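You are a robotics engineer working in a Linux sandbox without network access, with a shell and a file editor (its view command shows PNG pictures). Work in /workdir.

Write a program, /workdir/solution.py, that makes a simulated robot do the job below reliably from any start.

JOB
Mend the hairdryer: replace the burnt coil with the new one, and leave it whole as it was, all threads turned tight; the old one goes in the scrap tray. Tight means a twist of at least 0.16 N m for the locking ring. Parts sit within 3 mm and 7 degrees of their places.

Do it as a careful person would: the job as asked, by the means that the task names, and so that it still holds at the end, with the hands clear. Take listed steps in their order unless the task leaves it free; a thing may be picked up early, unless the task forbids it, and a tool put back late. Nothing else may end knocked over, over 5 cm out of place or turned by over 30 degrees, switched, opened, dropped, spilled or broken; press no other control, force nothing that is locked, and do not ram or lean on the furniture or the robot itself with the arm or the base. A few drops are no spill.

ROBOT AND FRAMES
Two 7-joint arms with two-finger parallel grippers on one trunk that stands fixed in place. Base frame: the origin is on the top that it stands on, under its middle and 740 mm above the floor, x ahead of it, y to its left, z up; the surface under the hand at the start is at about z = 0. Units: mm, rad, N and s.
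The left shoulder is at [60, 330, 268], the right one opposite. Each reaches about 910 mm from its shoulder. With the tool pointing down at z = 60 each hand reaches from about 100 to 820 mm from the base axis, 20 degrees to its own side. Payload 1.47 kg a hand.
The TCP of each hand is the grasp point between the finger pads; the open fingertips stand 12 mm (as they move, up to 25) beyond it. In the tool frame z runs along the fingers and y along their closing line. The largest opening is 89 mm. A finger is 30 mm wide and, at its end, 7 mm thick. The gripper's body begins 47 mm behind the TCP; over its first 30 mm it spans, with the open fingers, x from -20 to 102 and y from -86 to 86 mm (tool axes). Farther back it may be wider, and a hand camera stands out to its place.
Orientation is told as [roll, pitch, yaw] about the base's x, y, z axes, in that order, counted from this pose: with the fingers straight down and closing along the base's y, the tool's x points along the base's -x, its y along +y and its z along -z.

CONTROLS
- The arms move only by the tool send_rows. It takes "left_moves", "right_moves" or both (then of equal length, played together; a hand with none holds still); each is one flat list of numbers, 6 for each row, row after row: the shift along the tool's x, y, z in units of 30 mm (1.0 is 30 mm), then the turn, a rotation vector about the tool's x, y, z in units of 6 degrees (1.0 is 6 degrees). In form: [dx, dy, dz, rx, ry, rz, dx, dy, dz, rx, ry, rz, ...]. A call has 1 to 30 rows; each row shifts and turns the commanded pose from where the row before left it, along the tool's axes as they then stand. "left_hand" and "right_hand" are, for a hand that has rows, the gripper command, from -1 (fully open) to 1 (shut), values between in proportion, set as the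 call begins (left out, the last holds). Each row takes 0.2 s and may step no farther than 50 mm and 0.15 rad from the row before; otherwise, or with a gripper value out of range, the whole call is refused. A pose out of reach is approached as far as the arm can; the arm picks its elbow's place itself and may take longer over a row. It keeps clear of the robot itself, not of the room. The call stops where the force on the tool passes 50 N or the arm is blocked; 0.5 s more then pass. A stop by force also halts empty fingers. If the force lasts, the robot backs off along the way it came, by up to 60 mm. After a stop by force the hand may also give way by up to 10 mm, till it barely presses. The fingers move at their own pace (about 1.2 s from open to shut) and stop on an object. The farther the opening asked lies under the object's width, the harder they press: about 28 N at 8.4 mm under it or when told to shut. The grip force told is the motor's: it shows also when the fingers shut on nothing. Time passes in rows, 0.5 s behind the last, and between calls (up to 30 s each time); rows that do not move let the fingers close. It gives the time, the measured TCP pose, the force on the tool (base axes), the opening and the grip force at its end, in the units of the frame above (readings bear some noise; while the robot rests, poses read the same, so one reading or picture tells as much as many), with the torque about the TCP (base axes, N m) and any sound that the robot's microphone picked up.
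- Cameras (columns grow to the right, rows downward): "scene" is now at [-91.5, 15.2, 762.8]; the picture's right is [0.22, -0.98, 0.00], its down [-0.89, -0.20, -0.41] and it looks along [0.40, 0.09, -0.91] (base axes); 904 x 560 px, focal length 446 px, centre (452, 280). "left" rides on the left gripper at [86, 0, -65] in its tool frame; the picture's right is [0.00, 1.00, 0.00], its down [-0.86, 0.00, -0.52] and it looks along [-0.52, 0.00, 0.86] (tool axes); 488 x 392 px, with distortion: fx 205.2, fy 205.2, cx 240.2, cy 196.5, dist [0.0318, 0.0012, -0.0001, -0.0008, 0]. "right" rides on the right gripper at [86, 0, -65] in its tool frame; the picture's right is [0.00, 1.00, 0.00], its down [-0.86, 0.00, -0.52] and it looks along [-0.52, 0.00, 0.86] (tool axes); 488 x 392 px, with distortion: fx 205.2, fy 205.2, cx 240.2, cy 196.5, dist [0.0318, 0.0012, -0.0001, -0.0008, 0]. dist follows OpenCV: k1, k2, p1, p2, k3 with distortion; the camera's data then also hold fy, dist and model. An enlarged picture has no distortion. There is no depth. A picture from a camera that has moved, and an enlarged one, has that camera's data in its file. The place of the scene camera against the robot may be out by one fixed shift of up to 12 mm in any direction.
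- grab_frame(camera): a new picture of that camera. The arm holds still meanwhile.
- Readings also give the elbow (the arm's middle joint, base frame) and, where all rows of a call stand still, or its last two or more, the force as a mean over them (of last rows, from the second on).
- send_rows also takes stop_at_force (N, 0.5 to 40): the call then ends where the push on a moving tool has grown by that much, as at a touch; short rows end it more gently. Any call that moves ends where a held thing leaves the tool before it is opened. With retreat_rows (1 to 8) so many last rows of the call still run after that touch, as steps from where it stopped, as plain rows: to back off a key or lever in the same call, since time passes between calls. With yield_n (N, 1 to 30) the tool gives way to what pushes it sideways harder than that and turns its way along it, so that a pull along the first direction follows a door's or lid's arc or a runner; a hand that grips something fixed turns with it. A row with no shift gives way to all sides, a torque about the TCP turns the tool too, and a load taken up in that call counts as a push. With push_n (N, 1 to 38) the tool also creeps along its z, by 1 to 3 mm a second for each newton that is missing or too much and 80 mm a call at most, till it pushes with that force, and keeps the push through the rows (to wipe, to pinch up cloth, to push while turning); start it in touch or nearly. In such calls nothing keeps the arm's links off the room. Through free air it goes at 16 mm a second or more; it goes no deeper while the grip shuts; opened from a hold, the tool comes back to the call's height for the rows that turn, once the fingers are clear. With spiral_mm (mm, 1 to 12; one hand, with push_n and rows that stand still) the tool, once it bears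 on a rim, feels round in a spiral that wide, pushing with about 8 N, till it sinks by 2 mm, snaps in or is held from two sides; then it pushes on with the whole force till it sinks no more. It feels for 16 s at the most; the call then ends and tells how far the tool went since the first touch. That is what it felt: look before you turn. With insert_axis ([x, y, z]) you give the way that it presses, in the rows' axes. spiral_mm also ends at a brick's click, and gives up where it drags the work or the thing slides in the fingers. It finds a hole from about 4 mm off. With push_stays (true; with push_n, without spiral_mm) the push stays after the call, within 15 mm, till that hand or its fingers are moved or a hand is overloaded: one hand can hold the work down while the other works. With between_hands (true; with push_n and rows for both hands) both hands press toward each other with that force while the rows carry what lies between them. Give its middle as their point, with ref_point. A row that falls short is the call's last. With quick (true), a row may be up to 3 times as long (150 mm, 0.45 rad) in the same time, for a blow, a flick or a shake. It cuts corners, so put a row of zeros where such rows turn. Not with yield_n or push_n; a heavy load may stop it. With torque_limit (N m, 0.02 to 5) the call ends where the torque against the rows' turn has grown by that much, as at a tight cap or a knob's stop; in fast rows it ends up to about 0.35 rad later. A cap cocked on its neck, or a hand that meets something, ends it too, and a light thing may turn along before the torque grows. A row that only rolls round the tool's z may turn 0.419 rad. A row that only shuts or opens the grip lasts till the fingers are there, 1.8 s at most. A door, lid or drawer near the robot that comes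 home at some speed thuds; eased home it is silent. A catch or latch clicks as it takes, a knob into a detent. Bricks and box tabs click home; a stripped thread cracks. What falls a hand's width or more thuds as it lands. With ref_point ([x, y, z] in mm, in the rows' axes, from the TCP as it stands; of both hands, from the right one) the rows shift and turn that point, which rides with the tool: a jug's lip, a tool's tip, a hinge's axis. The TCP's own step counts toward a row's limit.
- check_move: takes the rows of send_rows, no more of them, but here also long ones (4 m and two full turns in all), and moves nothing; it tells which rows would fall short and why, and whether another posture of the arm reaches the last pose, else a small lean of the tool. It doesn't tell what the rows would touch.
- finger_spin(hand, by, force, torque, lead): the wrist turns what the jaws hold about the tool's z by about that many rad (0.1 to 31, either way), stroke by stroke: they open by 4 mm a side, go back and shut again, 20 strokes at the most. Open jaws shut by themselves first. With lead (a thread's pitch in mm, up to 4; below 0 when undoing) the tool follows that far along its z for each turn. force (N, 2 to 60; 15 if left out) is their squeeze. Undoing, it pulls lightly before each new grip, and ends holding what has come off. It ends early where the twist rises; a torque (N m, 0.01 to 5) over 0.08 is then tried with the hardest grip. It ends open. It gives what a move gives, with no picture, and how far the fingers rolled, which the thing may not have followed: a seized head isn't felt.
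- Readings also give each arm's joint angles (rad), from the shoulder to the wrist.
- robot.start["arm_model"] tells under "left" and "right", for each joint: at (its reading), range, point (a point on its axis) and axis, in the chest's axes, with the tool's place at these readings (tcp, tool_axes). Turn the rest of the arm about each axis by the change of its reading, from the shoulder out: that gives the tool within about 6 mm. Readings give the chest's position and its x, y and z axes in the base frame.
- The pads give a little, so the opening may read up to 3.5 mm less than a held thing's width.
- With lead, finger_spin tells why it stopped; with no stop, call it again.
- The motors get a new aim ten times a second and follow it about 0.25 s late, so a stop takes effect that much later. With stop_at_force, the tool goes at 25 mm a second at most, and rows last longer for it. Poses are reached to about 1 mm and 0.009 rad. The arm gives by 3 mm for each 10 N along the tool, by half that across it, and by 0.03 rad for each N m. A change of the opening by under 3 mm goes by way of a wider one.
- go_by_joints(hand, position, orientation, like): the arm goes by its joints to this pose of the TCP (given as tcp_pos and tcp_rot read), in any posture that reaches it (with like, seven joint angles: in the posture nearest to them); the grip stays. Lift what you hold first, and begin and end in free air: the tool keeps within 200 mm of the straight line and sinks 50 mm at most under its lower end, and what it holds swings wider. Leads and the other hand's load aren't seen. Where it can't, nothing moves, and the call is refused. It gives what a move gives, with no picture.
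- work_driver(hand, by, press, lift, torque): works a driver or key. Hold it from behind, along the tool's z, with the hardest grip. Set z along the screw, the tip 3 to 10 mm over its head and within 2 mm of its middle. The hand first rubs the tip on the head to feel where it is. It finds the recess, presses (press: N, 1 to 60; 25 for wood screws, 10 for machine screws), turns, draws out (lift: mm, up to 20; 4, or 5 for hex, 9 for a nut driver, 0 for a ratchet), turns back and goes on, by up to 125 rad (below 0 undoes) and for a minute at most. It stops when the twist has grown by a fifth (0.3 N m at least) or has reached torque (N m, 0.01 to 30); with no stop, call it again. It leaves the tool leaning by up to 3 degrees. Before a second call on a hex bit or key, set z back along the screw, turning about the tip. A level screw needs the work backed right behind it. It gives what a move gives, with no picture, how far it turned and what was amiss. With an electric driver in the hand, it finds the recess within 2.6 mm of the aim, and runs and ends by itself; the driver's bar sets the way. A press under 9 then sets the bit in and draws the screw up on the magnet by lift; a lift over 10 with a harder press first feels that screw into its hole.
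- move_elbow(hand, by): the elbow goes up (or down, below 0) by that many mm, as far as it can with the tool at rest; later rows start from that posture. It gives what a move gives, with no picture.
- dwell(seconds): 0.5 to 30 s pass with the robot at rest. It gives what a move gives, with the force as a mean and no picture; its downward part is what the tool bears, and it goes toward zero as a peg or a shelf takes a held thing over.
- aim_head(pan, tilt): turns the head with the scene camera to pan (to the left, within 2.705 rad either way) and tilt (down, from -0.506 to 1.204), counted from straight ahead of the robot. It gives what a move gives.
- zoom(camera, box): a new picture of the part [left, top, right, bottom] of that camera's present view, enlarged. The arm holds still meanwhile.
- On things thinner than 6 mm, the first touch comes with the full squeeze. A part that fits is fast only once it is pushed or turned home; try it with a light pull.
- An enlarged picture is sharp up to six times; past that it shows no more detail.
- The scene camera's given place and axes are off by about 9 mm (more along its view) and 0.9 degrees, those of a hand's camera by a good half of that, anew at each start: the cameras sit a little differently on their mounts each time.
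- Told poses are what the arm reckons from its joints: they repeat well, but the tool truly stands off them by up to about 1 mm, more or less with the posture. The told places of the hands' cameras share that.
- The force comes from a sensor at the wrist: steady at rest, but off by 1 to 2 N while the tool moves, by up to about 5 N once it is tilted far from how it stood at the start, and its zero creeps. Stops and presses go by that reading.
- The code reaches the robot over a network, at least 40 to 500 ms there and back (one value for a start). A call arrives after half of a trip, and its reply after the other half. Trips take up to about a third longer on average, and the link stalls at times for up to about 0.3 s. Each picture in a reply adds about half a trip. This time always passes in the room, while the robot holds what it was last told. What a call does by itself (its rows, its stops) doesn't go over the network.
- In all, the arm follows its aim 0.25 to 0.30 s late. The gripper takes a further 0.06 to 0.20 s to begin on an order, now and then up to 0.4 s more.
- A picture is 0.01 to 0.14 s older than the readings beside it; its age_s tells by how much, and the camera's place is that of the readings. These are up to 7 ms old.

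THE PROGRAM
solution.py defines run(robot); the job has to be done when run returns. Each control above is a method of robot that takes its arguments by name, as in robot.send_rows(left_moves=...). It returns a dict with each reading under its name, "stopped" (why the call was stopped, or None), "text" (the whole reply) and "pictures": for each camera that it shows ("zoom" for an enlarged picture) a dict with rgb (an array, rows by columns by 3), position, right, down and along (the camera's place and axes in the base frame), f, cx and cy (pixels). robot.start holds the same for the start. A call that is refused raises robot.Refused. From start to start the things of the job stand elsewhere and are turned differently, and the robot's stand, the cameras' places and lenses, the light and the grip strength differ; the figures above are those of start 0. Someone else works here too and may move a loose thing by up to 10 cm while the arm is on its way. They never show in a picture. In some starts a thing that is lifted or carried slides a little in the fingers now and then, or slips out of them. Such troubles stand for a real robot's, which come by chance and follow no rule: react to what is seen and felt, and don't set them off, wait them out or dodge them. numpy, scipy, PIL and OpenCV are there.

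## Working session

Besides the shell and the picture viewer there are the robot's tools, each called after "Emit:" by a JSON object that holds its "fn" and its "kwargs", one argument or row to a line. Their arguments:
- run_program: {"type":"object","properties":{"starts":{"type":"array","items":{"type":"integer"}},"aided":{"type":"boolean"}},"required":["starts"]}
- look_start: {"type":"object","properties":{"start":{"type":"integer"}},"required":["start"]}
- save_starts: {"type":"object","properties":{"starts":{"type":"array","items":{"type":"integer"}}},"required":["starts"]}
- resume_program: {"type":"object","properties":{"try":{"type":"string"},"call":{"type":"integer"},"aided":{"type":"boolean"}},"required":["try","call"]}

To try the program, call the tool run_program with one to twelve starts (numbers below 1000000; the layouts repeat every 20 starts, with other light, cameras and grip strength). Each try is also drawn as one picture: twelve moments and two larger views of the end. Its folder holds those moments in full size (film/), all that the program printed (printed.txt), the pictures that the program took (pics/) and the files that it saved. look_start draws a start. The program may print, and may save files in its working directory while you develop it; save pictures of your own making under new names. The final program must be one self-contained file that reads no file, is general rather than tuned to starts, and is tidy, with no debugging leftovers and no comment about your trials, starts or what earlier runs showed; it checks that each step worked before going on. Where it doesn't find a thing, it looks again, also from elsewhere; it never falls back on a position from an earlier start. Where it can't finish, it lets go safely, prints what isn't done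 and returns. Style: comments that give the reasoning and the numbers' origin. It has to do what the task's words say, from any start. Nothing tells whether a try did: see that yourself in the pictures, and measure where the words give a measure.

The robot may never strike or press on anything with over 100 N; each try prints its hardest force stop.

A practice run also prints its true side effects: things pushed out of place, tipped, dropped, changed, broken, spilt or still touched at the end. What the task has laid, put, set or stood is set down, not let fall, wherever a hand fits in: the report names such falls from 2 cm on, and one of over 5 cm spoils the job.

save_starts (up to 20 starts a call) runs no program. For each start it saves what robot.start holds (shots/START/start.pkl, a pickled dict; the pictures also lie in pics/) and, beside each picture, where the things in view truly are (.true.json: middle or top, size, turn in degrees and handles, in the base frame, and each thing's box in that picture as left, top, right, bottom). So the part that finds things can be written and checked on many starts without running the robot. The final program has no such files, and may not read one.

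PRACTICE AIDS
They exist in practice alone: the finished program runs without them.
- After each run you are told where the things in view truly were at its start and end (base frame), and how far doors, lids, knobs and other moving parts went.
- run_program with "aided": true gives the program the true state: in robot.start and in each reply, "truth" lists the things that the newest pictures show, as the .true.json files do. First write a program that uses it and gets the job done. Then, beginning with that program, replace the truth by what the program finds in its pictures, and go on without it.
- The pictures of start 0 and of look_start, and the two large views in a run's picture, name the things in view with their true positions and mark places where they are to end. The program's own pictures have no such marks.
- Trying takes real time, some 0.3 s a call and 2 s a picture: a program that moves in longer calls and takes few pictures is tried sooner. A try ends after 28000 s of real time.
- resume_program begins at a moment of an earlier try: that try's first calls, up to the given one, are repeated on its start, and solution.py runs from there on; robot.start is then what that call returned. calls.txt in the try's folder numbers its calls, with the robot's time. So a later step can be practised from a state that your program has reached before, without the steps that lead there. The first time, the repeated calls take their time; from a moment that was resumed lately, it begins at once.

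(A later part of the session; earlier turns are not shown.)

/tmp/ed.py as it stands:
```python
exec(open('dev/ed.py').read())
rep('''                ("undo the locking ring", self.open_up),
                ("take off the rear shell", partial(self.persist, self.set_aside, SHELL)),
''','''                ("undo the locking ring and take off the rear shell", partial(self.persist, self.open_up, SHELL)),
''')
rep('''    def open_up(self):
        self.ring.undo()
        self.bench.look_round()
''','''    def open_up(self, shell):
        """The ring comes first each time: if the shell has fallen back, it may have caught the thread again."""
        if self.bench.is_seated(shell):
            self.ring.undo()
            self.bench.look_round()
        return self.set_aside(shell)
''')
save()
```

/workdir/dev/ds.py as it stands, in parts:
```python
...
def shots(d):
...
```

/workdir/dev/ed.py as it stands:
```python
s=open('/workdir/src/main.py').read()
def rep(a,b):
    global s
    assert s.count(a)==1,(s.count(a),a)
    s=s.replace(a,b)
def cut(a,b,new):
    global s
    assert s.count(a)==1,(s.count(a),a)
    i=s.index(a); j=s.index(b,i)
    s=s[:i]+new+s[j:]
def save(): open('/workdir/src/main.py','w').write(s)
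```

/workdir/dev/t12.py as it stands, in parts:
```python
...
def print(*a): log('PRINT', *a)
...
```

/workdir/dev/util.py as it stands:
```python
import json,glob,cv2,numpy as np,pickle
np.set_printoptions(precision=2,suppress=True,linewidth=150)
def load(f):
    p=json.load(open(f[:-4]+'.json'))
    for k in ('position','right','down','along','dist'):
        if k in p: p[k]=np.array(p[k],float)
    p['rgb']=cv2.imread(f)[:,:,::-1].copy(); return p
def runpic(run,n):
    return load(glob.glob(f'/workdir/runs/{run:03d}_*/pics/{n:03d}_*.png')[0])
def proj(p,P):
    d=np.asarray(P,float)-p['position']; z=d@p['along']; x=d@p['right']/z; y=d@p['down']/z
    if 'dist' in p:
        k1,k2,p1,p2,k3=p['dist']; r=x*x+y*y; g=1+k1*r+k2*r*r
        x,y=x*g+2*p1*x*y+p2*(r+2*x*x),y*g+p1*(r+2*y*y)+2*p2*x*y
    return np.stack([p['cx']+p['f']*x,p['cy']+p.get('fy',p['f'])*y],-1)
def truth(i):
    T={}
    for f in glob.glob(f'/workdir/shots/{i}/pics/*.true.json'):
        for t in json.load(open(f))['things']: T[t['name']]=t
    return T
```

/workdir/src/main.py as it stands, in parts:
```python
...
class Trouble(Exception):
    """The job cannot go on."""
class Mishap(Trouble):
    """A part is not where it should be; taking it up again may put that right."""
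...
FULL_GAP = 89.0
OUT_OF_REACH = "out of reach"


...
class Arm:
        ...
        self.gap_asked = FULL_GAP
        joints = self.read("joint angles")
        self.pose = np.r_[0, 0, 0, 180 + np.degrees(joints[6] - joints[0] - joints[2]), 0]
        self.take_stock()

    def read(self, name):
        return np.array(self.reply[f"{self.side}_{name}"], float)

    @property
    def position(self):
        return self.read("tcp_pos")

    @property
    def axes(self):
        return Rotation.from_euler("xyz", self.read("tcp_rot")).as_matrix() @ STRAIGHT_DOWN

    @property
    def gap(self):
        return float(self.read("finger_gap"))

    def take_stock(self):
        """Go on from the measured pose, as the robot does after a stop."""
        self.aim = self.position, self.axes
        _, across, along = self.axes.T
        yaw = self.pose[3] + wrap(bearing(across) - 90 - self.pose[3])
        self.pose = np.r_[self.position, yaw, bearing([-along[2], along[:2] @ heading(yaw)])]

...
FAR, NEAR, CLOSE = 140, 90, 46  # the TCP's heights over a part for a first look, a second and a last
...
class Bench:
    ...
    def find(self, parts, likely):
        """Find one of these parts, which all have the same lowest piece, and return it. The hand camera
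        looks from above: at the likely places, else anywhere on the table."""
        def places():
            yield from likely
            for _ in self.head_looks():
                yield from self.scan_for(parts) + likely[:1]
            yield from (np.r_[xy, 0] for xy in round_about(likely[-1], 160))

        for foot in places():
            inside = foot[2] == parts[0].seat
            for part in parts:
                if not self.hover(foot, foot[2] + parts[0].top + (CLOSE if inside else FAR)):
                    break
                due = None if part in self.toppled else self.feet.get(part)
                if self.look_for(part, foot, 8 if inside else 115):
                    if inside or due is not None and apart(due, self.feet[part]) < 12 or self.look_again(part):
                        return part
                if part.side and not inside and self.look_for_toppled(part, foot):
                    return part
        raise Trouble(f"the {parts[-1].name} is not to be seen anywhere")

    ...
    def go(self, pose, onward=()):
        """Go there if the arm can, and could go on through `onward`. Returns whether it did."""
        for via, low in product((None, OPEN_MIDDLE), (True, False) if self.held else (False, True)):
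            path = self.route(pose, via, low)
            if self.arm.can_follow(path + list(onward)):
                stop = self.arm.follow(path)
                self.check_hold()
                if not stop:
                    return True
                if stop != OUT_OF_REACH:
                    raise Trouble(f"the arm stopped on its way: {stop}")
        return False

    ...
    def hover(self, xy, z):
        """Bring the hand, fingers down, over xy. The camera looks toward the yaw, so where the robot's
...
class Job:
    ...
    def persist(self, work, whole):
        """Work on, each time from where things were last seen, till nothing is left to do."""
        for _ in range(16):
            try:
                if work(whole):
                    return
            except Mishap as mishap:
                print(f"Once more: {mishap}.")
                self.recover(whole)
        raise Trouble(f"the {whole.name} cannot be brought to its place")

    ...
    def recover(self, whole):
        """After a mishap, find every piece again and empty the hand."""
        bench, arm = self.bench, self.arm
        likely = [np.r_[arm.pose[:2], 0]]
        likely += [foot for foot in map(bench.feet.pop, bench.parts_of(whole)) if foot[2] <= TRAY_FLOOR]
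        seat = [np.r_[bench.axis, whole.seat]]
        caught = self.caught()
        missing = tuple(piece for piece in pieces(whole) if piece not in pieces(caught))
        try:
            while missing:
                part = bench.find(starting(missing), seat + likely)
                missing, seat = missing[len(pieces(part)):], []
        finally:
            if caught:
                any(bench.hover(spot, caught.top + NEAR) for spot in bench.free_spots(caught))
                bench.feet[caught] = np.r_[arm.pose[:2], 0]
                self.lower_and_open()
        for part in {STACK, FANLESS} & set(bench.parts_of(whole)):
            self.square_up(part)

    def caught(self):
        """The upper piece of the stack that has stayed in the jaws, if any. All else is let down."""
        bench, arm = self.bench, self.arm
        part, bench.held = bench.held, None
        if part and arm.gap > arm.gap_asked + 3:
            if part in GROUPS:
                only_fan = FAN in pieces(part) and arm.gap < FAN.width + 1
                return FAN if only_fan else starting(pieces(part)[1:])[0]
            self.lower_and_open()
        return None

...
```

```bash
cd /workdir; n=$(grep -n "PRINT Once more" runs/048_start78/log.txt | head -1 | cut -d: -f1); sed -n "$((n-14)),\$p" runs/048_start78/log.txt | grep -v "check " | cut -c1-330 | head -150
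```

```text
[110] find/hover/go n=7  t=239.2 [349.8 174.1 191.6] [  0.3   0.  151.4] F [-0.4, 0.1, 0.0] T [-0.01, -0.06, 0.0] gap 73.6 0.2  
[111] zoom find/look_for/zoom {'camera': 'left', 'box': [179, 166, 297, 261]}
       match HUB 0.73 [349.22 173.36 145.  ] 0
[112] set_aside/line_up/set_gap n=1 {'left_hand': -0.46} t=241.2 [349.8 173.9 191.5] [  0.4   0.1 151.5] F [-0.3, 0.4, 0.0] T [-0.05, -0.05, 0.0] gap 64.3 0.2  
[114] line_up/approach/go n=1  t=242.9 [349.8 173.9 191.5] [  0.4   0.1 151.5] F [-0.6, 0.4, 0.0] T [-0.05, -0.09, 0.01] gap 64.3 0.0  
[116] zoom line_up/look_for/zoom {'camera': 'left', 'box': [157, 150, 318, 279]}
       match HUB 0.74 [349.27 173.33 145.  ] 0
[117] set_aside/take n=1  t=245.1 [348.9 173.2 183.1] [  0.   -0.2 151.4] F [-0.2, 0.0, 0.1] T [0.0, -0.04, 0.0] gap 64.3 0.1  
[118] set_aside/take n=17 {'stop_at_force': 5} t=249.4 [349.5 173.1 101.6] [  0.   -0.2 151.5] F [-0.2, 0.1, -0.1] T [-0.02, -0.04, 0.0] gap 64.3 0.0  
[119] set_aside/take/set_gap n=1 {'left_hand': 0.33} t=251.4 [349.5 173.1 101.9] [  0.   -0.2 151.5] F [-0.4, 0.3, 0.2] T [-0.03, -0.06, 0.0] gap 40.0 26.4  
[120] set_aside/take n=15 {'stop_at_force': 12} t=256.1 [349.2 173.1 173.9] [  0.1   0.3 151.5] F [-0.3, 0.3, -0.1] T [-0.02, -0.04, 0.01] gap 36.9 27.3  
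PRINT Once more: the motor stack slipped from the fingers.
[122] find/hover/go n=2  t=257.9 [349.1 173.2 176.1] [  0.1   0.3 151.5] F [-0.4, 0.5, -0.4] T [-0.05, -0.06, 0.01] gap 36.9 27.1  
[123] zoom find/look_for/zoom {'camera': 'left', 'box': [177, 166, 296, 262]}
       match DISC 0.39 [346.35 169.66 130.  ] 0
[125] find/hover/go n=1  t=260.1 [349.1 173.2 176. ] [  0.1   0.3 151.5] F [-0.4, 0.3, -0.3] T [-0.02, -0.06, 0.0] gap 36.9 26.7  
[126] zoom find/look_for/zoom {'camera': 'left', 'box': [186, 154, 288, 236]}
       match MOUTH 0.44 [350.02 167.72 104.  ] 0
[128] find/hover/go n=3  t=262.7 [349.4 173.  220.7] [ -0.3   0.  151.5] F [-0.2, 0.5, -0.4] T [-0.06, -0.03, 0.0] gap 36.9 26.6  
[129] zoom find/look_for/zoom {'camera': 'left', 'box': [78, 34, 400, 292]}
       match DISC 0.55 [285.05  89.67  81.  ] 0
[131] find/hover/go n=1  t=264.9 [349.2 173.  221.3] [ -0.3   0.  151.5] F [-0.3, 0.1, -0.4] T [-0.01, -0.04, 0.0] gap 36.9 27.2  
[132] zoom find/look_for/zoom {'camera': 'left', 'box': [93, 37, 385, 272]}
       match MOUTH 0.41 [279.79 281.81  55.  ] 0
[134] look_for_toppled/hover/go n=3  t=267.6 [349.6 173.1 280.6] [  0.   0. 152.] F [-0.3, 0.3, -0.2] T [-0.05, -0.05, -0.01] gap 36.9 26.4  
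[135] zoom find/look_for_toppled/zoom {'camera': 'left', 'box': [121, 39, 356, 228]}
       match SHIELD_SIDE 0.46 [221.12 253.32  19.5 ] 75
[137] head_looks/travel/go n=13  t=272.9 [370.  400.4 349.2] [  -0.4    0.  -135.1] F [-0.2, 0.4, -0.2] T [-0.05, -0.03, 0.0] gap 36.9 27.1  
[138] find/places/head_looks n=0 {'pan': 0.22, 'tilt': 1.15} t=274.3 [370.2 400.1 349.4] [  -0.3   -0.1 -135.2] F [-0.4, 0.4, -0.2] T [-0.06, -0.07, -0.01] gap 36.9 27.0  
[139] grab_frame places/head_looks/picture {'camera': 'scene'}
[140] zoom places/scan_for/zoom {'camera': 'scene', 'box': [270, 265, 586, 460]}
       match DISC 0.33 [204.83  59.95  81.  ] 0
       match MOUTH 0.36 [78.92 17.08 55.  ] 0
       match SHIELD_SIDE 0.48 [81.63  1.77 19.5 ] 87
[141] zoom places/scan_for/zoom {'camera': 'scene', 'box': [316, 160, 597, 334]}
       match DISC 0.84 [383.66 182.75  81.  ] 0
       match MOUTH 0.39 [245.53 112.81  55.  ] 0
       match SHIELD_SIDE 0.55 [386.66 185.32  19.5 ] 114
[142] zoom places/scan_for/zoom {'camera': 'scene', 'box': [353, 76, 607, 233]}
       match DISC 0.54 [486.92   5.86  81.  ] 0
       match MOUTH 0.32 [634.71 124.82  55.  ] 0
       match SHIELD_SIDE 0.09 [639.24  -2.47  19.5 ] 147
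[143] zoom places/scan_for/zoom {'camera': 'scene', 'box': [147, 239, 455, 430]}
       match DISC 0.39 [ 88.62 266.16  81.  ] 0
       match MOUTH 0.38 [ -7.01 279.73  55.  ] 0
       match SHIELD_SIDE 0.47 [178.31 332.5   19.5 ] 45
[144] zoom places/scan_for/zoom {'camera': 'scene', 'box': [205, 140, 480, 310]}
       match DISC 0.39 [346.52 425.17  81.  ] 0
       match MOUTH 0.34 [351.09 422.72  55.  ] 0
       match SHIELD_SIDE 0.41 [192.44 425.64  19.5 ] 90
[145] zoom places/scan_for/zoom {'camera': 'scene', 'box': [252, 59, 500, 213]}
       match DISC 0.26 [427.97 268.68  81.  ] 0
       match MOUTH 0.21 [430.93 274.46  55.  ] 0
       match SHIELD_SIDE 0.69 [458.55 284.35  19.5 ] 114
[146] zoom places/scan_for/zoom {'camera': 'scene', 'box': [400, 292, 724, 493]}
       match DISC 0.39 [ 111.92 -174.95   81.  ] 0
       match MOUTH 0.40 [ 123.04 -190.13   55.  ] 0
       match SHIELD_SIDE 0.60 [ 189.43 -138.96   19.5 ] 45
[147] zoom places/scan_for/zoom {'camera': 'scene', 'box': [432, 181, 721, 360]}
       match DISC 0.41 [388.3  -38.28  81.  ] 0
       match MOUTH 0.29 [395.79 -66.03  55.  ] 0
       match SHIELD_SIDE 0.60 [ 188.96 -139.42   19.5 ] 45
[148] zoom places/scan_for/zoom {'camera': 'scene', 'box': [458, 93, 718, 254]}
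       match DISC 0.56 [472.77  -5.56  81.  ] 0
       match MOUTH 0.34 [642.63  -6.63  55.  ] 0
       match SHIELD_SIDE 0.57 [ 516.85 -147.18   19.5 ] 129
[149] zoom places/scan_for/zoom {'camera': 'scene', 'box': [31, 215, 330, 401]}
       match DISC 0.33 [201.64 492.87  81.  ] 0
       match MOUTH 0.28 [178.77 558.79  55.  ] 0
       match SHIELD_SIDE 0.27 [207.42 582.24  19.5 ] 132
[150] zoom places/scan_for/zoom {'camera': 'scene', 'box': [99, 120, 367, 287]}
       match DISC 0.38 [355.14 443.76  81.  ] 0
       match MOUTH 0.23 [216.82 478.96  55.  ] 0
       match SHIELD_SIDE 0.29 [207.53 581.75  19.5 ] 132
[151] zoom places/scan_for/zoom {'camera': 'scene', 'box': [155, 43, 398, 194]}
       match DISC 0.49 [636.26 608.21  81.  ] 0
       match MOUTH 0.34 [626.34 647.43  55.  ] 0
       match SHIELD_SIDE 0.42 [656.   640.76  19.5 ] 66
[153] find/hover/go n=16  t=298.6 [384.  182.6 220.5] [  0.3  -0.1 155.8] F [-0.2, 0.4, -0.1] T [-0.05, -0.02, -0.01] gap 36.9 26.8  
[154] zoom find/look_for/zoom {'camera': 'left', 'box': [76, 33, 399, 292]}
       match DISC 0.48 [317.92 179.2   81.  ] 0
[156] find/hover/go n=1  t=300.9 [384.1 182.5 221. ] [  0.3   0.  155.3] F [-0.3, 0.4, 0.1] T [-0.05, -0.04, 0.0] gap 36.9 26.6  
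[157] zoom find/look_for/zoom {'camera': 'left', 'box': [91, 37, 384, 272]}
       match MOUTH 0.40 [307.64 284.76  55.  ] 0
[159] look_for_toppled/hover/go n=3  t=303.6 [383.6 182.8 280.7] [ -0.1   0.  155.3] F [-0.2, 0.4, -0.2] T [-0.05, -0.03, -0.01] gap 36.9 27.1  
[160] zoom find/look_for_toppled/zoom {'camera': 'left', 'box': [122, 39, 357, 228]}
       match SHIELD_SIDE 0.49 [405.88 310.61  19.5 ] 18
[162] find/hover/go n=7  t=307.9 [458.3 284.9 220.9] [  0.    0.2 173.4] F [-0.6, 0.2, -0.1] T [-0.02, -0.09, 0.0] gap 36.9 27.2  
[163] zoom find/look_for/zoom {'camera': 'left', 'box': [78, 34, 399, 292]}
       match DISC 0.58 [399.4  198.26  81.  ] 0
[165] find/hover/go n=1  t=310.2 [458.1 284.7 221.2] [  0.1   0.2 173.4] F [-0.4, 0.1, -0.1] T [0.0, -0.06, 0.0] gap 36.9 26.9  
[166] zoom find/look_for/zoom {'camera': 'left', 'box': [92, 37, 385, 272]}
       match MOUTH 0.40 [354.65 358.68  55.  ] 0
[168] look_for_toppled/hover/go n=3  t=312.8 [458.5 283.7 280.2] [  0.1   0.  173.4] F [-0.3, 0.3, -0.1] T [-0.04, -0.05, 0.0] gap 36.9 27.0  
[169] zoom find/look_for_toppled/zoom {'camera': 'left', 'box': [120, 39, 356, 228]}
       match SHIELD_SIDE 0.43 [375.82 270.47  19.5 ] 90
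[171] find/hover/go n=13  t=318.3 [473.5  -6.  220.6] [  -0.2   -0.1 -179.1] F [-0.1, 0.1, 0.0] T [-0.02, -0.01, 0.0] gap 36.9 27.1  
[172] zoom find/look_for/zoom {'camera': 'left', 'box': [77, 34, 399, 292]}
       match DISC 0.46 [419.64  15.64  81.  ] 0
[174] find/hover/go n=1  t=320.5 [473.4  -5.8 220.8] [  -0.2   -0.1 -179.1] F [-0.2, 0.1, -0.1] T [-0.02, -0.03, 0.0] gap 36.9 26.9  
[175] zoom find/look_for/zoom {'camera': 'left', 'box': [92, 37, 385, 272]}
       match MOUTH 0.39 [359.41  57.02  55.  ] 0
[177] look_for_toppled/hover/go n=9  t=324.4 [473.3  -5.3 279.7] [  0.1   0.2 141.3] F [-0.3, 0.3, -0.1] T [-0.05, -0.06, 0.0] gap 36.9 27.1  
[178] zoom find/look_for_toppled/zoom {'camera': 'left', 'box': [121, 40, 357, 229]}
       match SHIELD_SIDE 0.12 [ 552.29 -124.85   19.5 ] 150
[180] find/hover/go n=9  t=329.1 [487.    6.6 221.2] [   0.     0.1 -177. ] F [-0.8, 0.2, 0.0] T [-0.03, -0.11, 0.0] gap 36.9 27.1  
[181] zoom find/look_for/zoom {'camera': 'left', 'box': [78, 34, 399, 292]}
       match DISC 0.44 [586.39  57.41  81.  ] 0
[183] find/hover/go n=1  t=331.4 [487.2   6.4 220.9] [   0.     0.  -177.1] F [-0.5, 0.3, 0.0] T [-0.04, -0.08, 0.0] gap 36.9 27.0  
[184] zoom find/look_for/zoom {'camera': 'left', 'box': [93, 37, 385, 272]}
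       match MOUTH 0.37 [580.48 -20.22  55.  ] 0
[186] look_for_toppled/hover/go n=9  t=335.3 [487.1   6.1 279.7] [  0.2  -0.2 142.9] F [-0.3, 0.3, 0.0] T [-0.05, -0.06, 0.0] gap 36.9 26.9  
[187] zoom find/look_for_toppled/zoom {'camera': 'left', 'box': [120, 38, 357, 228]}
       match SHIELD_SIDE 0.48 [ 439.49 -123.8    19.5 ] 87
[189] find/hover/go n=13  t=340.8 [ 188.4 -138.4  221. ] [  0.2   0.1 105.1] F [-0.4, 0.4, 0.1] T [-0.06, -0.07, -0.01] gap 36.9 26.8  
[190] zoom find/look_for/zoom {'camera': 'left', 'box': [76, 33, 398, 292]}
       match DISC 0.50 [159.25 -24.24  81.  ] 0
[192] find/hover/go n=1  t=343.1 [ 189.1 -138.2  221.2] [  0.2   0.1 105.2] F [-0.6, 0.3, 0.0] T [-0.04, -0.1, 0.0] gap 36.9 27.2  
[193] zoom find/look_for/zoom {'camera': 'left', 'box': [91, 36, 384, 271]}
       match MOUTH 0.39 [  85.72 -159.28   55.  ] 0
[195] look_for_toppled/hover/go n=3  t=345.7 [ 189.2 -138.8  279.5] [ -0.1  -0.1 105.4] F [-0.3, 0.5, -0.2] T [-0.06, -0.05, 0.0] gap 36.9 27.3  
[196] zoom find/look_for_toppled/zoom {'camera': 'left', 'box': [121, 38, 357, 228]}
       match SHIELD_SIDE 0.62 [ 183.3  -145.21   19.5 ] 45
[198] find/hover/go n=17  t=351.9 [350.  173.4 177.3] [ -0.1   0.  111.5] F [-0.2, 0.6, 1.4] T [-0.07, -0.09, 0.0] gap 36.9 26.4  
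[199] zoom find/look_for/zoom {'camera': 'left', 'box': [179, 166, 297, 261]}
       match DISC 0.41 [345.41 173.38 130.  ] 0
[201] find/hover/go n=1  t=354.1 [350.1 173.3 177.2] [ -0.1   0.  111.5] F [-0.2, 0.6, 2.4] T [-0.07, -0.06, 0.0] gap 36.9 26.5  
[202] zoom find/look_for/zoom {'camera': 'left', 'box': [187, 153, 289, 235]}
       match MOUTH 0.44 [346.74 167.67 104.  ] 0
[204] head_looks/travel/go n=13  t=358.7 [419.7 119.6 389.9] [  0.1   0.1 150. ] F [-0.4, 0.1, -0.2] T [-0.02, -0.07, -0.01] gap 36.9 27.0  
[205] find/places/head_looks n=0 {'pan': 0.65, 'tilt': 1.15} t=360.4 [419.6 119.7 390. ] [  0.1   0.1 150. ] F [-0.3, 0.3, 0.0] T [-0.04, -0.04, 0.0] gap 36.9 26.9  
[206] grab_frame places/head_looks/picture {'camera': 'scene'}
[207] zoom places/scan_for/zoom {'camera': 'scene', 'box': [341, 266, 657, 462]}
       match DISC 0.36 [69.32 -1.16 81.  ] 0
       match MOUTH 0.37 [75.68 -4.01 55.  ] 0
       match SHIELD_SIDE 0.49 [79.47  5.57 19.5 ] 93
[208] zoom places/scan_for/zoom {'camera': 'scene', 'box': [425, 179, 713, 357]}
       match DISC 0.85 [383.32 188.56  81.  ] 0
       match MOUTH 0.38 [376.19 181.67  55.  ] 0
       match SHIELD_SIDE 0.59 [385.4  189.72  19.5 ] 102
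[209] zoom places/scan_for/zoom {'camera': 'scene', 'box': [495, 106, 759, 269]}
       match DISC 0.55 [471.98   1.92  81.  ] 0
       match MOUTH 0.34 [637.24 132.88  55.  ] 0
       match SHIELD_SIDE 0.10 [641.85  -0.81  19.5 ] 156
[210] zoom places/scan_for/zoom {'camera': 'scene', 'box': [249, 198, 543, 380]}
       match DISC 0.39 [ 84.35 277.6   81.  ] 0
       match MOUTH 0.38 [-11.77 288.74  55.  ] 0
       match SHIELD_SIDE 0.44 [ 69.37 290.13  19.5 ] 6
[211] zoom places/scan_for/zoom {'camera': 'scene', 'box': [336, 122, 604, 289]}
       match DISC 0.40 [341.24 440.39  81.  ] 0
```

View /workdir/runs/048_start78/film.png

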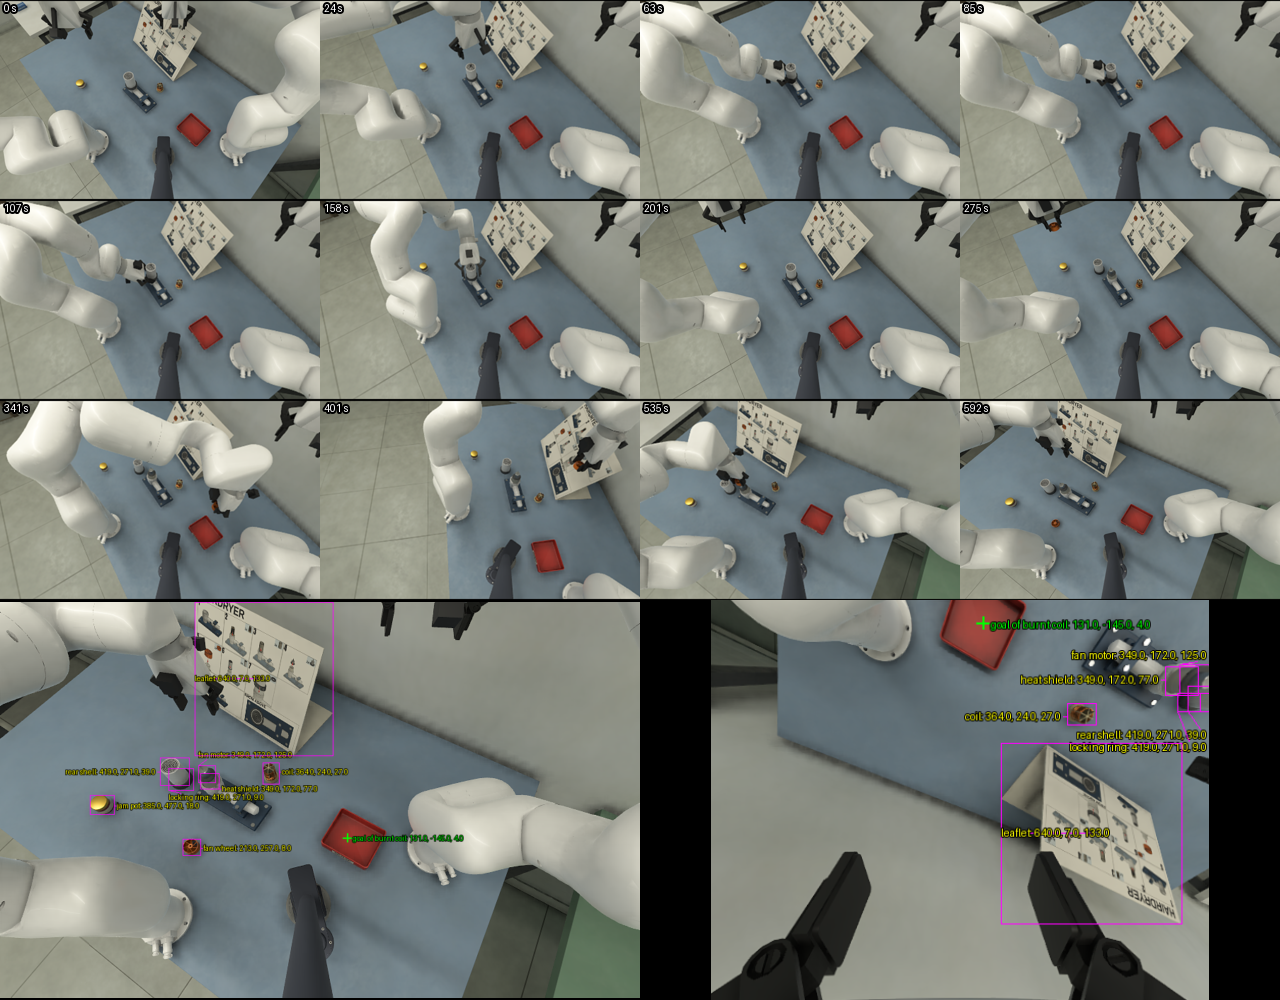

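```bash
cd /workdir; cat dev/ds.py; cat > /tmp/v.py <<'EOF'
exec(open('dev/ds.py').read()); exec(open('src/main.py').read())
S={s['n']:s for s in shots('048_start78')}
ims=[]
for n in (116,123,126,129,141,154,199,202):
    p=load(S[n]['f']); ims.append(cv2.resize(p['rgb'],(488,392)))
im=np.vstack([np.hstack(ims[:4]),np.hstack(ims[4:])])
cv2.imwrite('pics/m.png',im[...,::-1])
EOF
python3 /tmp/v.py; tail -30 runs/048_start78/log.txt | cut -c1-300
```

```text
"""Pictures of a run with the truth that was logged beside them."""
import sys,re; sys.path.insert(0,'/workdir/dev')
from util import *
def shots(d):
    d='/workdir/runs/'+d
    L=open(d+'/log.txt').read().split('\n')
    zs=sorted(glob.glob(d+'/pics/*_zoom.png'),key=lambda f:int(f.split('/')[-1].split('_')[0]))
    k=-1; cur=None; out=[]
    for l in L:
        if m:=re.match(r'\[(\d+)\] zoom (\S+) .*camera\': \'(\w+)',l):
            k+=1; cur=dict(n=int(m[1]),ctx=m[2],cam=m[3],f=zs[k] if k<len(zs) else None,truth={},match=[]); out.append(cur)
        elif l.startswith('['): cur=None
        elif cur and (m:=re.match(r'\s+truth (.*?) (\[.*?\]) (\[.*?\]) yaw (\S+) tilt (\S+)',l)): cur['truth'][m[1]]=(np.array(eval(m[2])),eval(m[4]),eval(m[5]))
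        elif cur and l.strip().startswith('match'): cur['match'].append(l.strip())
    return out
def crop(f,P,r,W=320,label=''):
    p=load(f); uv=proj(p,P); d=(np.array(P)-p['position'])@p['along']; h=r*p['f']/d
    H_,W_=p['rgb'].shape[:2]
    if not(0<uv[0]<W_ and 0<uv[1]<H_): return None
    M=np.array([[W/2/h,0,W/2-uv[0]*W/2/h],[0,W/2/h,W/2-uv[1]*W/2/h]])
    im=cv2.warpAffine(p['rgb'],M,(W,W),flags=cv2.INTER_CUBIC)[:,:,::-1].copy()
    cv2.putText(im,label,(4,16),0,0.5,(0,255,255),1); return im
def sheet(ims,cols):
    ims=[i for i in ims if i is not None]
    while len(ims)%cols: ims.append(ims[0]*0)
    cv2.imwrite('/workdir/pics/m.png',np.vstack([np.hstack(ims[k:k+cols]) for k in range(0,len(ims),cols)]))
[363] find/hover/go n=1  t=552.7 [429.  312.3 220.4] [  0.1   0.1 177.4] F [-0.3, 0.2, -0.1] T [-0.03, -0.05, 0.0] gap 36.4 25.9  
[364] zoom find/look_for/zoom {'camera': 'left', 'box': [92, 37, 385, 272]}
       match MOUTH 0.42 [320.   376.97  55.  ] 0
[365] check hover/go/can_follow every row is in reach
[366] look_for_toppled/hover/go n=3  t=555.4 [429.2 311.3 280.9] [  0.   -0.1 177.2] F [-0.2, 0.3, -0.2] T [-0.03, -0.03, 0.0] gap 36.4 26.4  
[367] zoom find/look_for_toppled/zoom {'camera': 'left', 'box': [121, 38, 356, 227]}
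       match SHIELD_SIDE 0.32 [376.62 265.04  19.5 ] 90
[368] check hover/go/can_follow every row is in reach
[369] find/hover/go n=8  t=559.8 [268.7 311.6 221.4] [ -0.3  -0.2 175. ] F [-0.1, 0.0, -0.1] T [0.0, -0.01, -0.01] gap 36.4 26.7  
[370] zoom find/look_for/zoom {'camera': 'left', 'box': [77, 32, 399, 291]}
       match DISC 0.49 [350.88 208.09  81.  ] 0
[371] check hover/go/can_follow every row is in reach
[372] find/hover/go n=1  t=562.1 [270.  311.4 221.1] [ -0.3  -0.2 175. ] F [-0.4, 0.1, -0.1] T [-0.01, -0.05, 0.0] gap 36.4 26.7  
[373] zoom find/look_for/zoom {'camera': 'left', 'box': [92, 37, 385, 272]}
       match MOUTH 0.43 [162.1 382.7  55. ] 0
[374] check hover/go/can_follow every row is in reach
[375] look_for_toppled/hover/go n=3  t=564.8 [269.3 312.4 279.6] [  0.1  -0.1 175. ] F [-0.5, 0.4, -0.2] T [-0.05, -0.07, -0.01] gap 36.4 26.2  
[376] zoom find/look_for_toppled/zoom {'camera': 'left', 'box': [121, 38, 357, 228]}
       match SHIELD_SIDE 0.16 [390.67 401.19  19.5 ] 159
[377] check hover/go/can_follow every row is in reach
[378] find/hover/go n=10  t=569.4 [189.3 173.8 257.2] [  0.1  -0.3 129.4] F [-0.4, 0.2, 0.1] T [-0.02, -0.05, 0.0] gap 30.4 0.0 STOP stopped in row 10 (left hand): the held thing left the tool; the commanded pose is now the measured one heard: thud
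[379] check hover/go/can_follow every row is in reach
[380] recover/hover/go n=16  t=574.0 [465.6 141.4 105.6] [ -0.1  -0.2 155.2] F [-0.4, 0.3, -0.3] T [-0.03, -0.06, 0.0] gap 30.4 0.1  
[381] recover/lower_and_open n=27 {'stop_at_force': 4} t=580.3 [466.2 141.7  25.4] [ -0.1  -0.2 155.2] F [-0.2, 0.3, 0.0] T [-0.04, -0.03, -0.01] gap 30.4 0.2  
[382] recover/lower_and_open/set_gap n=1 {'left_hand': -0.22} t=582.1 [466.  141.8  25.1] [ -0.1   0.3 155.2] F [-0.4, 0.4, 0.0] T [-0.06, -0.06, 0.0] gap 54.5 0.0  
[383] recover/lower_and_open n=5  t=584.1 [464.7 142.4  94.5] [ -0.1   0.3 155.2] F [-0.3, 0.4, -0.1] T [-0.05, -0.04, -0.01] gap 54.5 0.0  
PRINT Stopped: the arm stopped on its way: stopped in row 10 (left hand): the held thing left the tool; the commanded pose is now the measured one.
PRINT Not done: take out fan, motor and heat shield; put the burnt coil in the scrap tray; fit the new coil; put back heat shield, motor and fan; put on the rear shell; tighten the locking ring.
[384] let_go/set_gap n=1 {'left_hand': -0.54} t=585.7 [465.1 142.2  94.8] [ -0.1   0.3 155.2] F [-0.2, 0.2, 0.0] T [-0.03, -0.03, 0.0] gap 68.4 0.1  
[385] let_go n=13 {'stop_at_force': 15} t=591.8 [465.6 142.6 225.6] [ -0.1   0.  155.2] F [-0.4, 0.3, -0.1] T [-0.04, -0.06, 0.0] gap 68.4 0.0  
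```

View /workdir/pics/m.png

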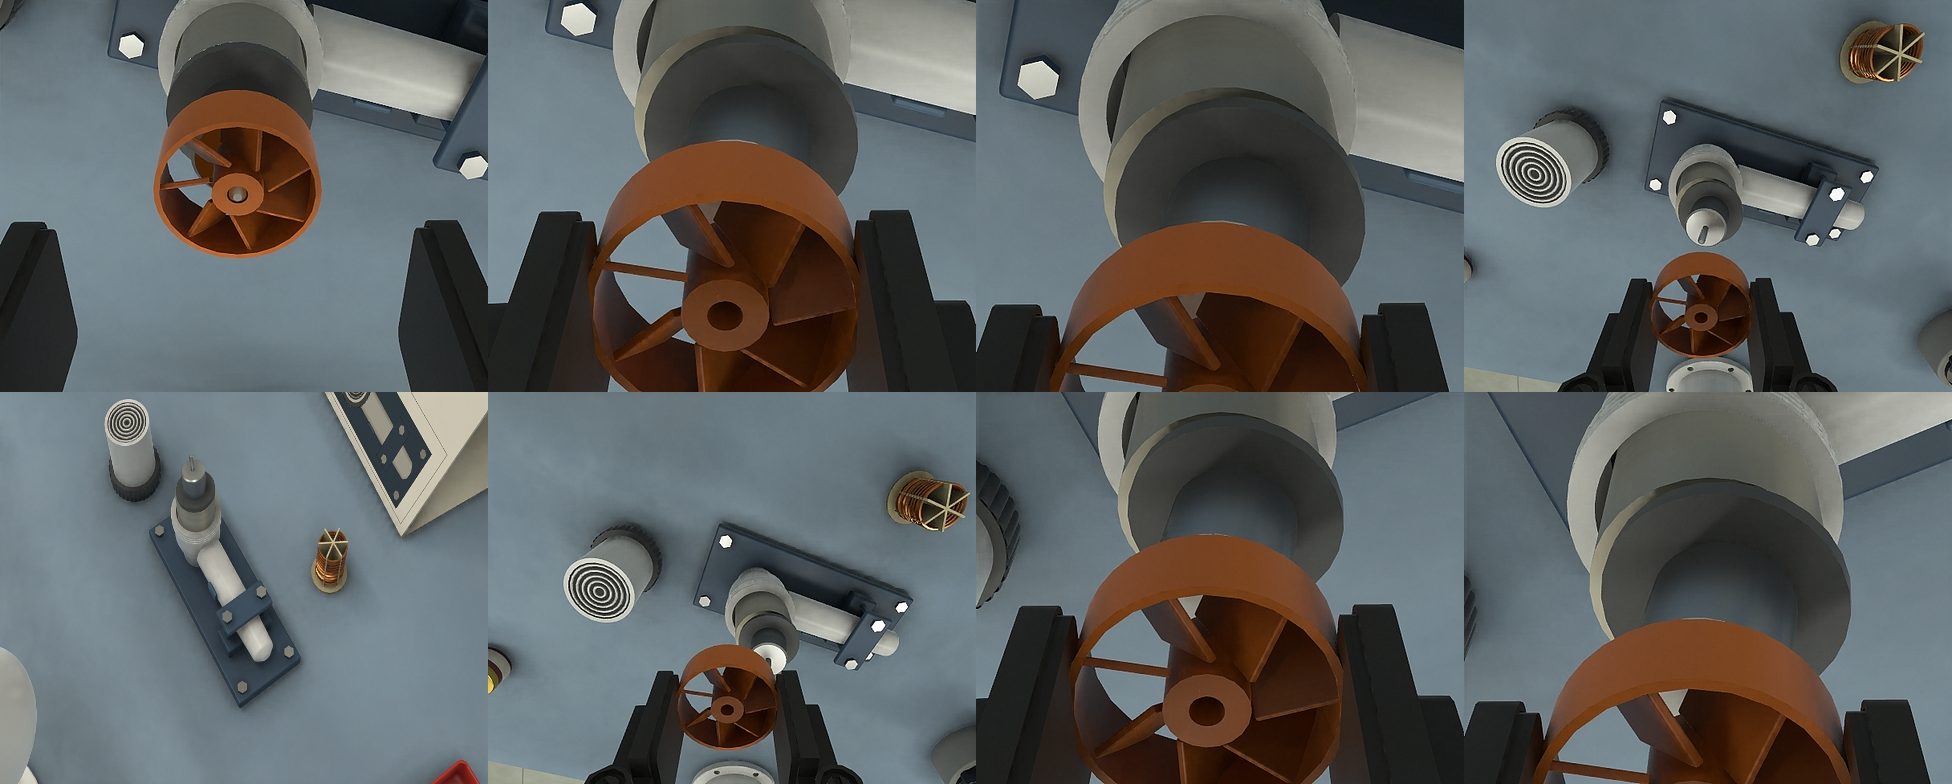

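```bash
cd /workdir; cat > /tmp/e.py <<'EOF'
exec(open('/workdir/dev/ed.py').read())
rep('''    def take_stock(self):
        """Go on from''', '''    @property
    def is_gripping(self):
        return self.gap > self.gap_asked + 3

    def take_stock(self):
        """Go on from''')
rep('''            inside = foot[2] == parts[0].seat
            for part in parts:
                if not self.hover(foot, foot[2] + parts[0].top + (CLOSE if inside else FAR)):
                    break
''', '''            inside = foot[2] == parts[0].seat
            height = CLOSE if inside and not self.arm.is_gripping else FAR  # a held piece hides what is close
            for part in parts:
                if not self.hover(foot, foot[2] + parts[0].top + height):
                    break
''')
rep('''                if stop != OUT_OF_REACH:
                    raise Trouble(f"the arm stopped on its way: {stop}")
''', '''                if LOST in stop:
                    raise Mishap("a piece fell from the fingers")
                if stop != OUT_OF_REACH:
                    raise Trouble(f"the arm stopped on its way: {stop}")
''')
rep('''OUT_OF_REACH = "out of reach"
''', '''OUT_OF_REACH, LOST = "out of reach", "left the tool"  # the robot's own words
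''')
cut('''        for _ in range(16):
            try:
                if work(whole):''', '''        raise Trouble(f"the {whole.name} cannot be brought''', '''        task = work
        for _ in range(24):
            try:
                if task(whole):
                    return
                task = work
            except Mishap as mishap:
                print(f"Once more: {mishap}.")
                task = self.recover
''')
rep('''            if caught:
                any(bench.hover''', '''            if arm.is_gripping:
                any(bench.hover''')
rep("        if part and arm.gap > arm.gap_asked + 3:\n", "        if part and arm.is_gripping:\n")
save()
EOF
python3 /tmp/e.py; grep -n "def recover" -A34 src/main.py; grep -n "" runs/048_start78/calls.txt | sed -n 116,124p
```

```text
1328:    def recover(self, whole):
1329-        """After a mishap, find every piece again and empty the hand."""
1330-        bench, arm = self.bench, self.arm
1331-        likely = [np.r_[arm.pose[:2], 0]]
1332-        likely += [foot for foot in map(bench.feet.pop, bench.parts_of(whole)) if foot[2] <= TRAY_FLOOR]
1333-        seat = [np.r_[bench.axis, whole.seat]]
1334-        caught = self.caught()
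1335-        missing = tuple(piece for piece in pieces(whole) if piece not in pieces(caught))
1336-        try:
1337-            while missing:
1338-                part = bench.find(starting(missing), seat + likely)
1339-                missing, seat = missing[len(pieces(part)):], []
1340-        finally:
1341-            if arm.is_gripping:
1342-                any(bench.hover(spot, caught.top + NEAR) for spot in bench.free_spots(caught))
1343-                bench.feet[caught] = np.r_[arm.pose[:2], 0]
1344-                self.lower_and_open()
1345-        for part in {STACK, FANLESS} & set(bench.parts_of(whole)):
1346-            self.square_up(part)
1347-
1348-    def caught(self):
1349-        """The upper piece of the stack that has stayed in the jaws, if any. All else is let down."""
1350-        bench, arm = self.bench, self.arm
1351-        part, bench.held = bench.held, None
1352-        if part and arm.is_gripping:
1353-            if part in GROUPS:
1354-                only_fan = FAN in pieces(part) and arm.gap < FAN.width + 1
1355-                return FAN if only_fan else starting(pieces(part)[1:])[0]
1356-            self.lower_and_open()
1357-        return None
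1358-
1359-    def square_up(self, part):
1360-        """After a fall the motor may sit cocked in the shield's mouth. With the palm on its shaft, closing
1361-        the jaws from one side after another works it home; the palm then sinks 3 mm lower."""
1362-        bench, arm = self.bench, self.arm
116:116 243.7 s zoom
117:117 245.1 s send_rows
118:118 249.4 s send_rows
119:119 251.4 s send_rows
120:120 256.1 s send_rows
121:121 256.5 s check_move
122:122 257.9 s send_rows
123:123 258.3 s zoom
124:124 258.9 s check_move
```

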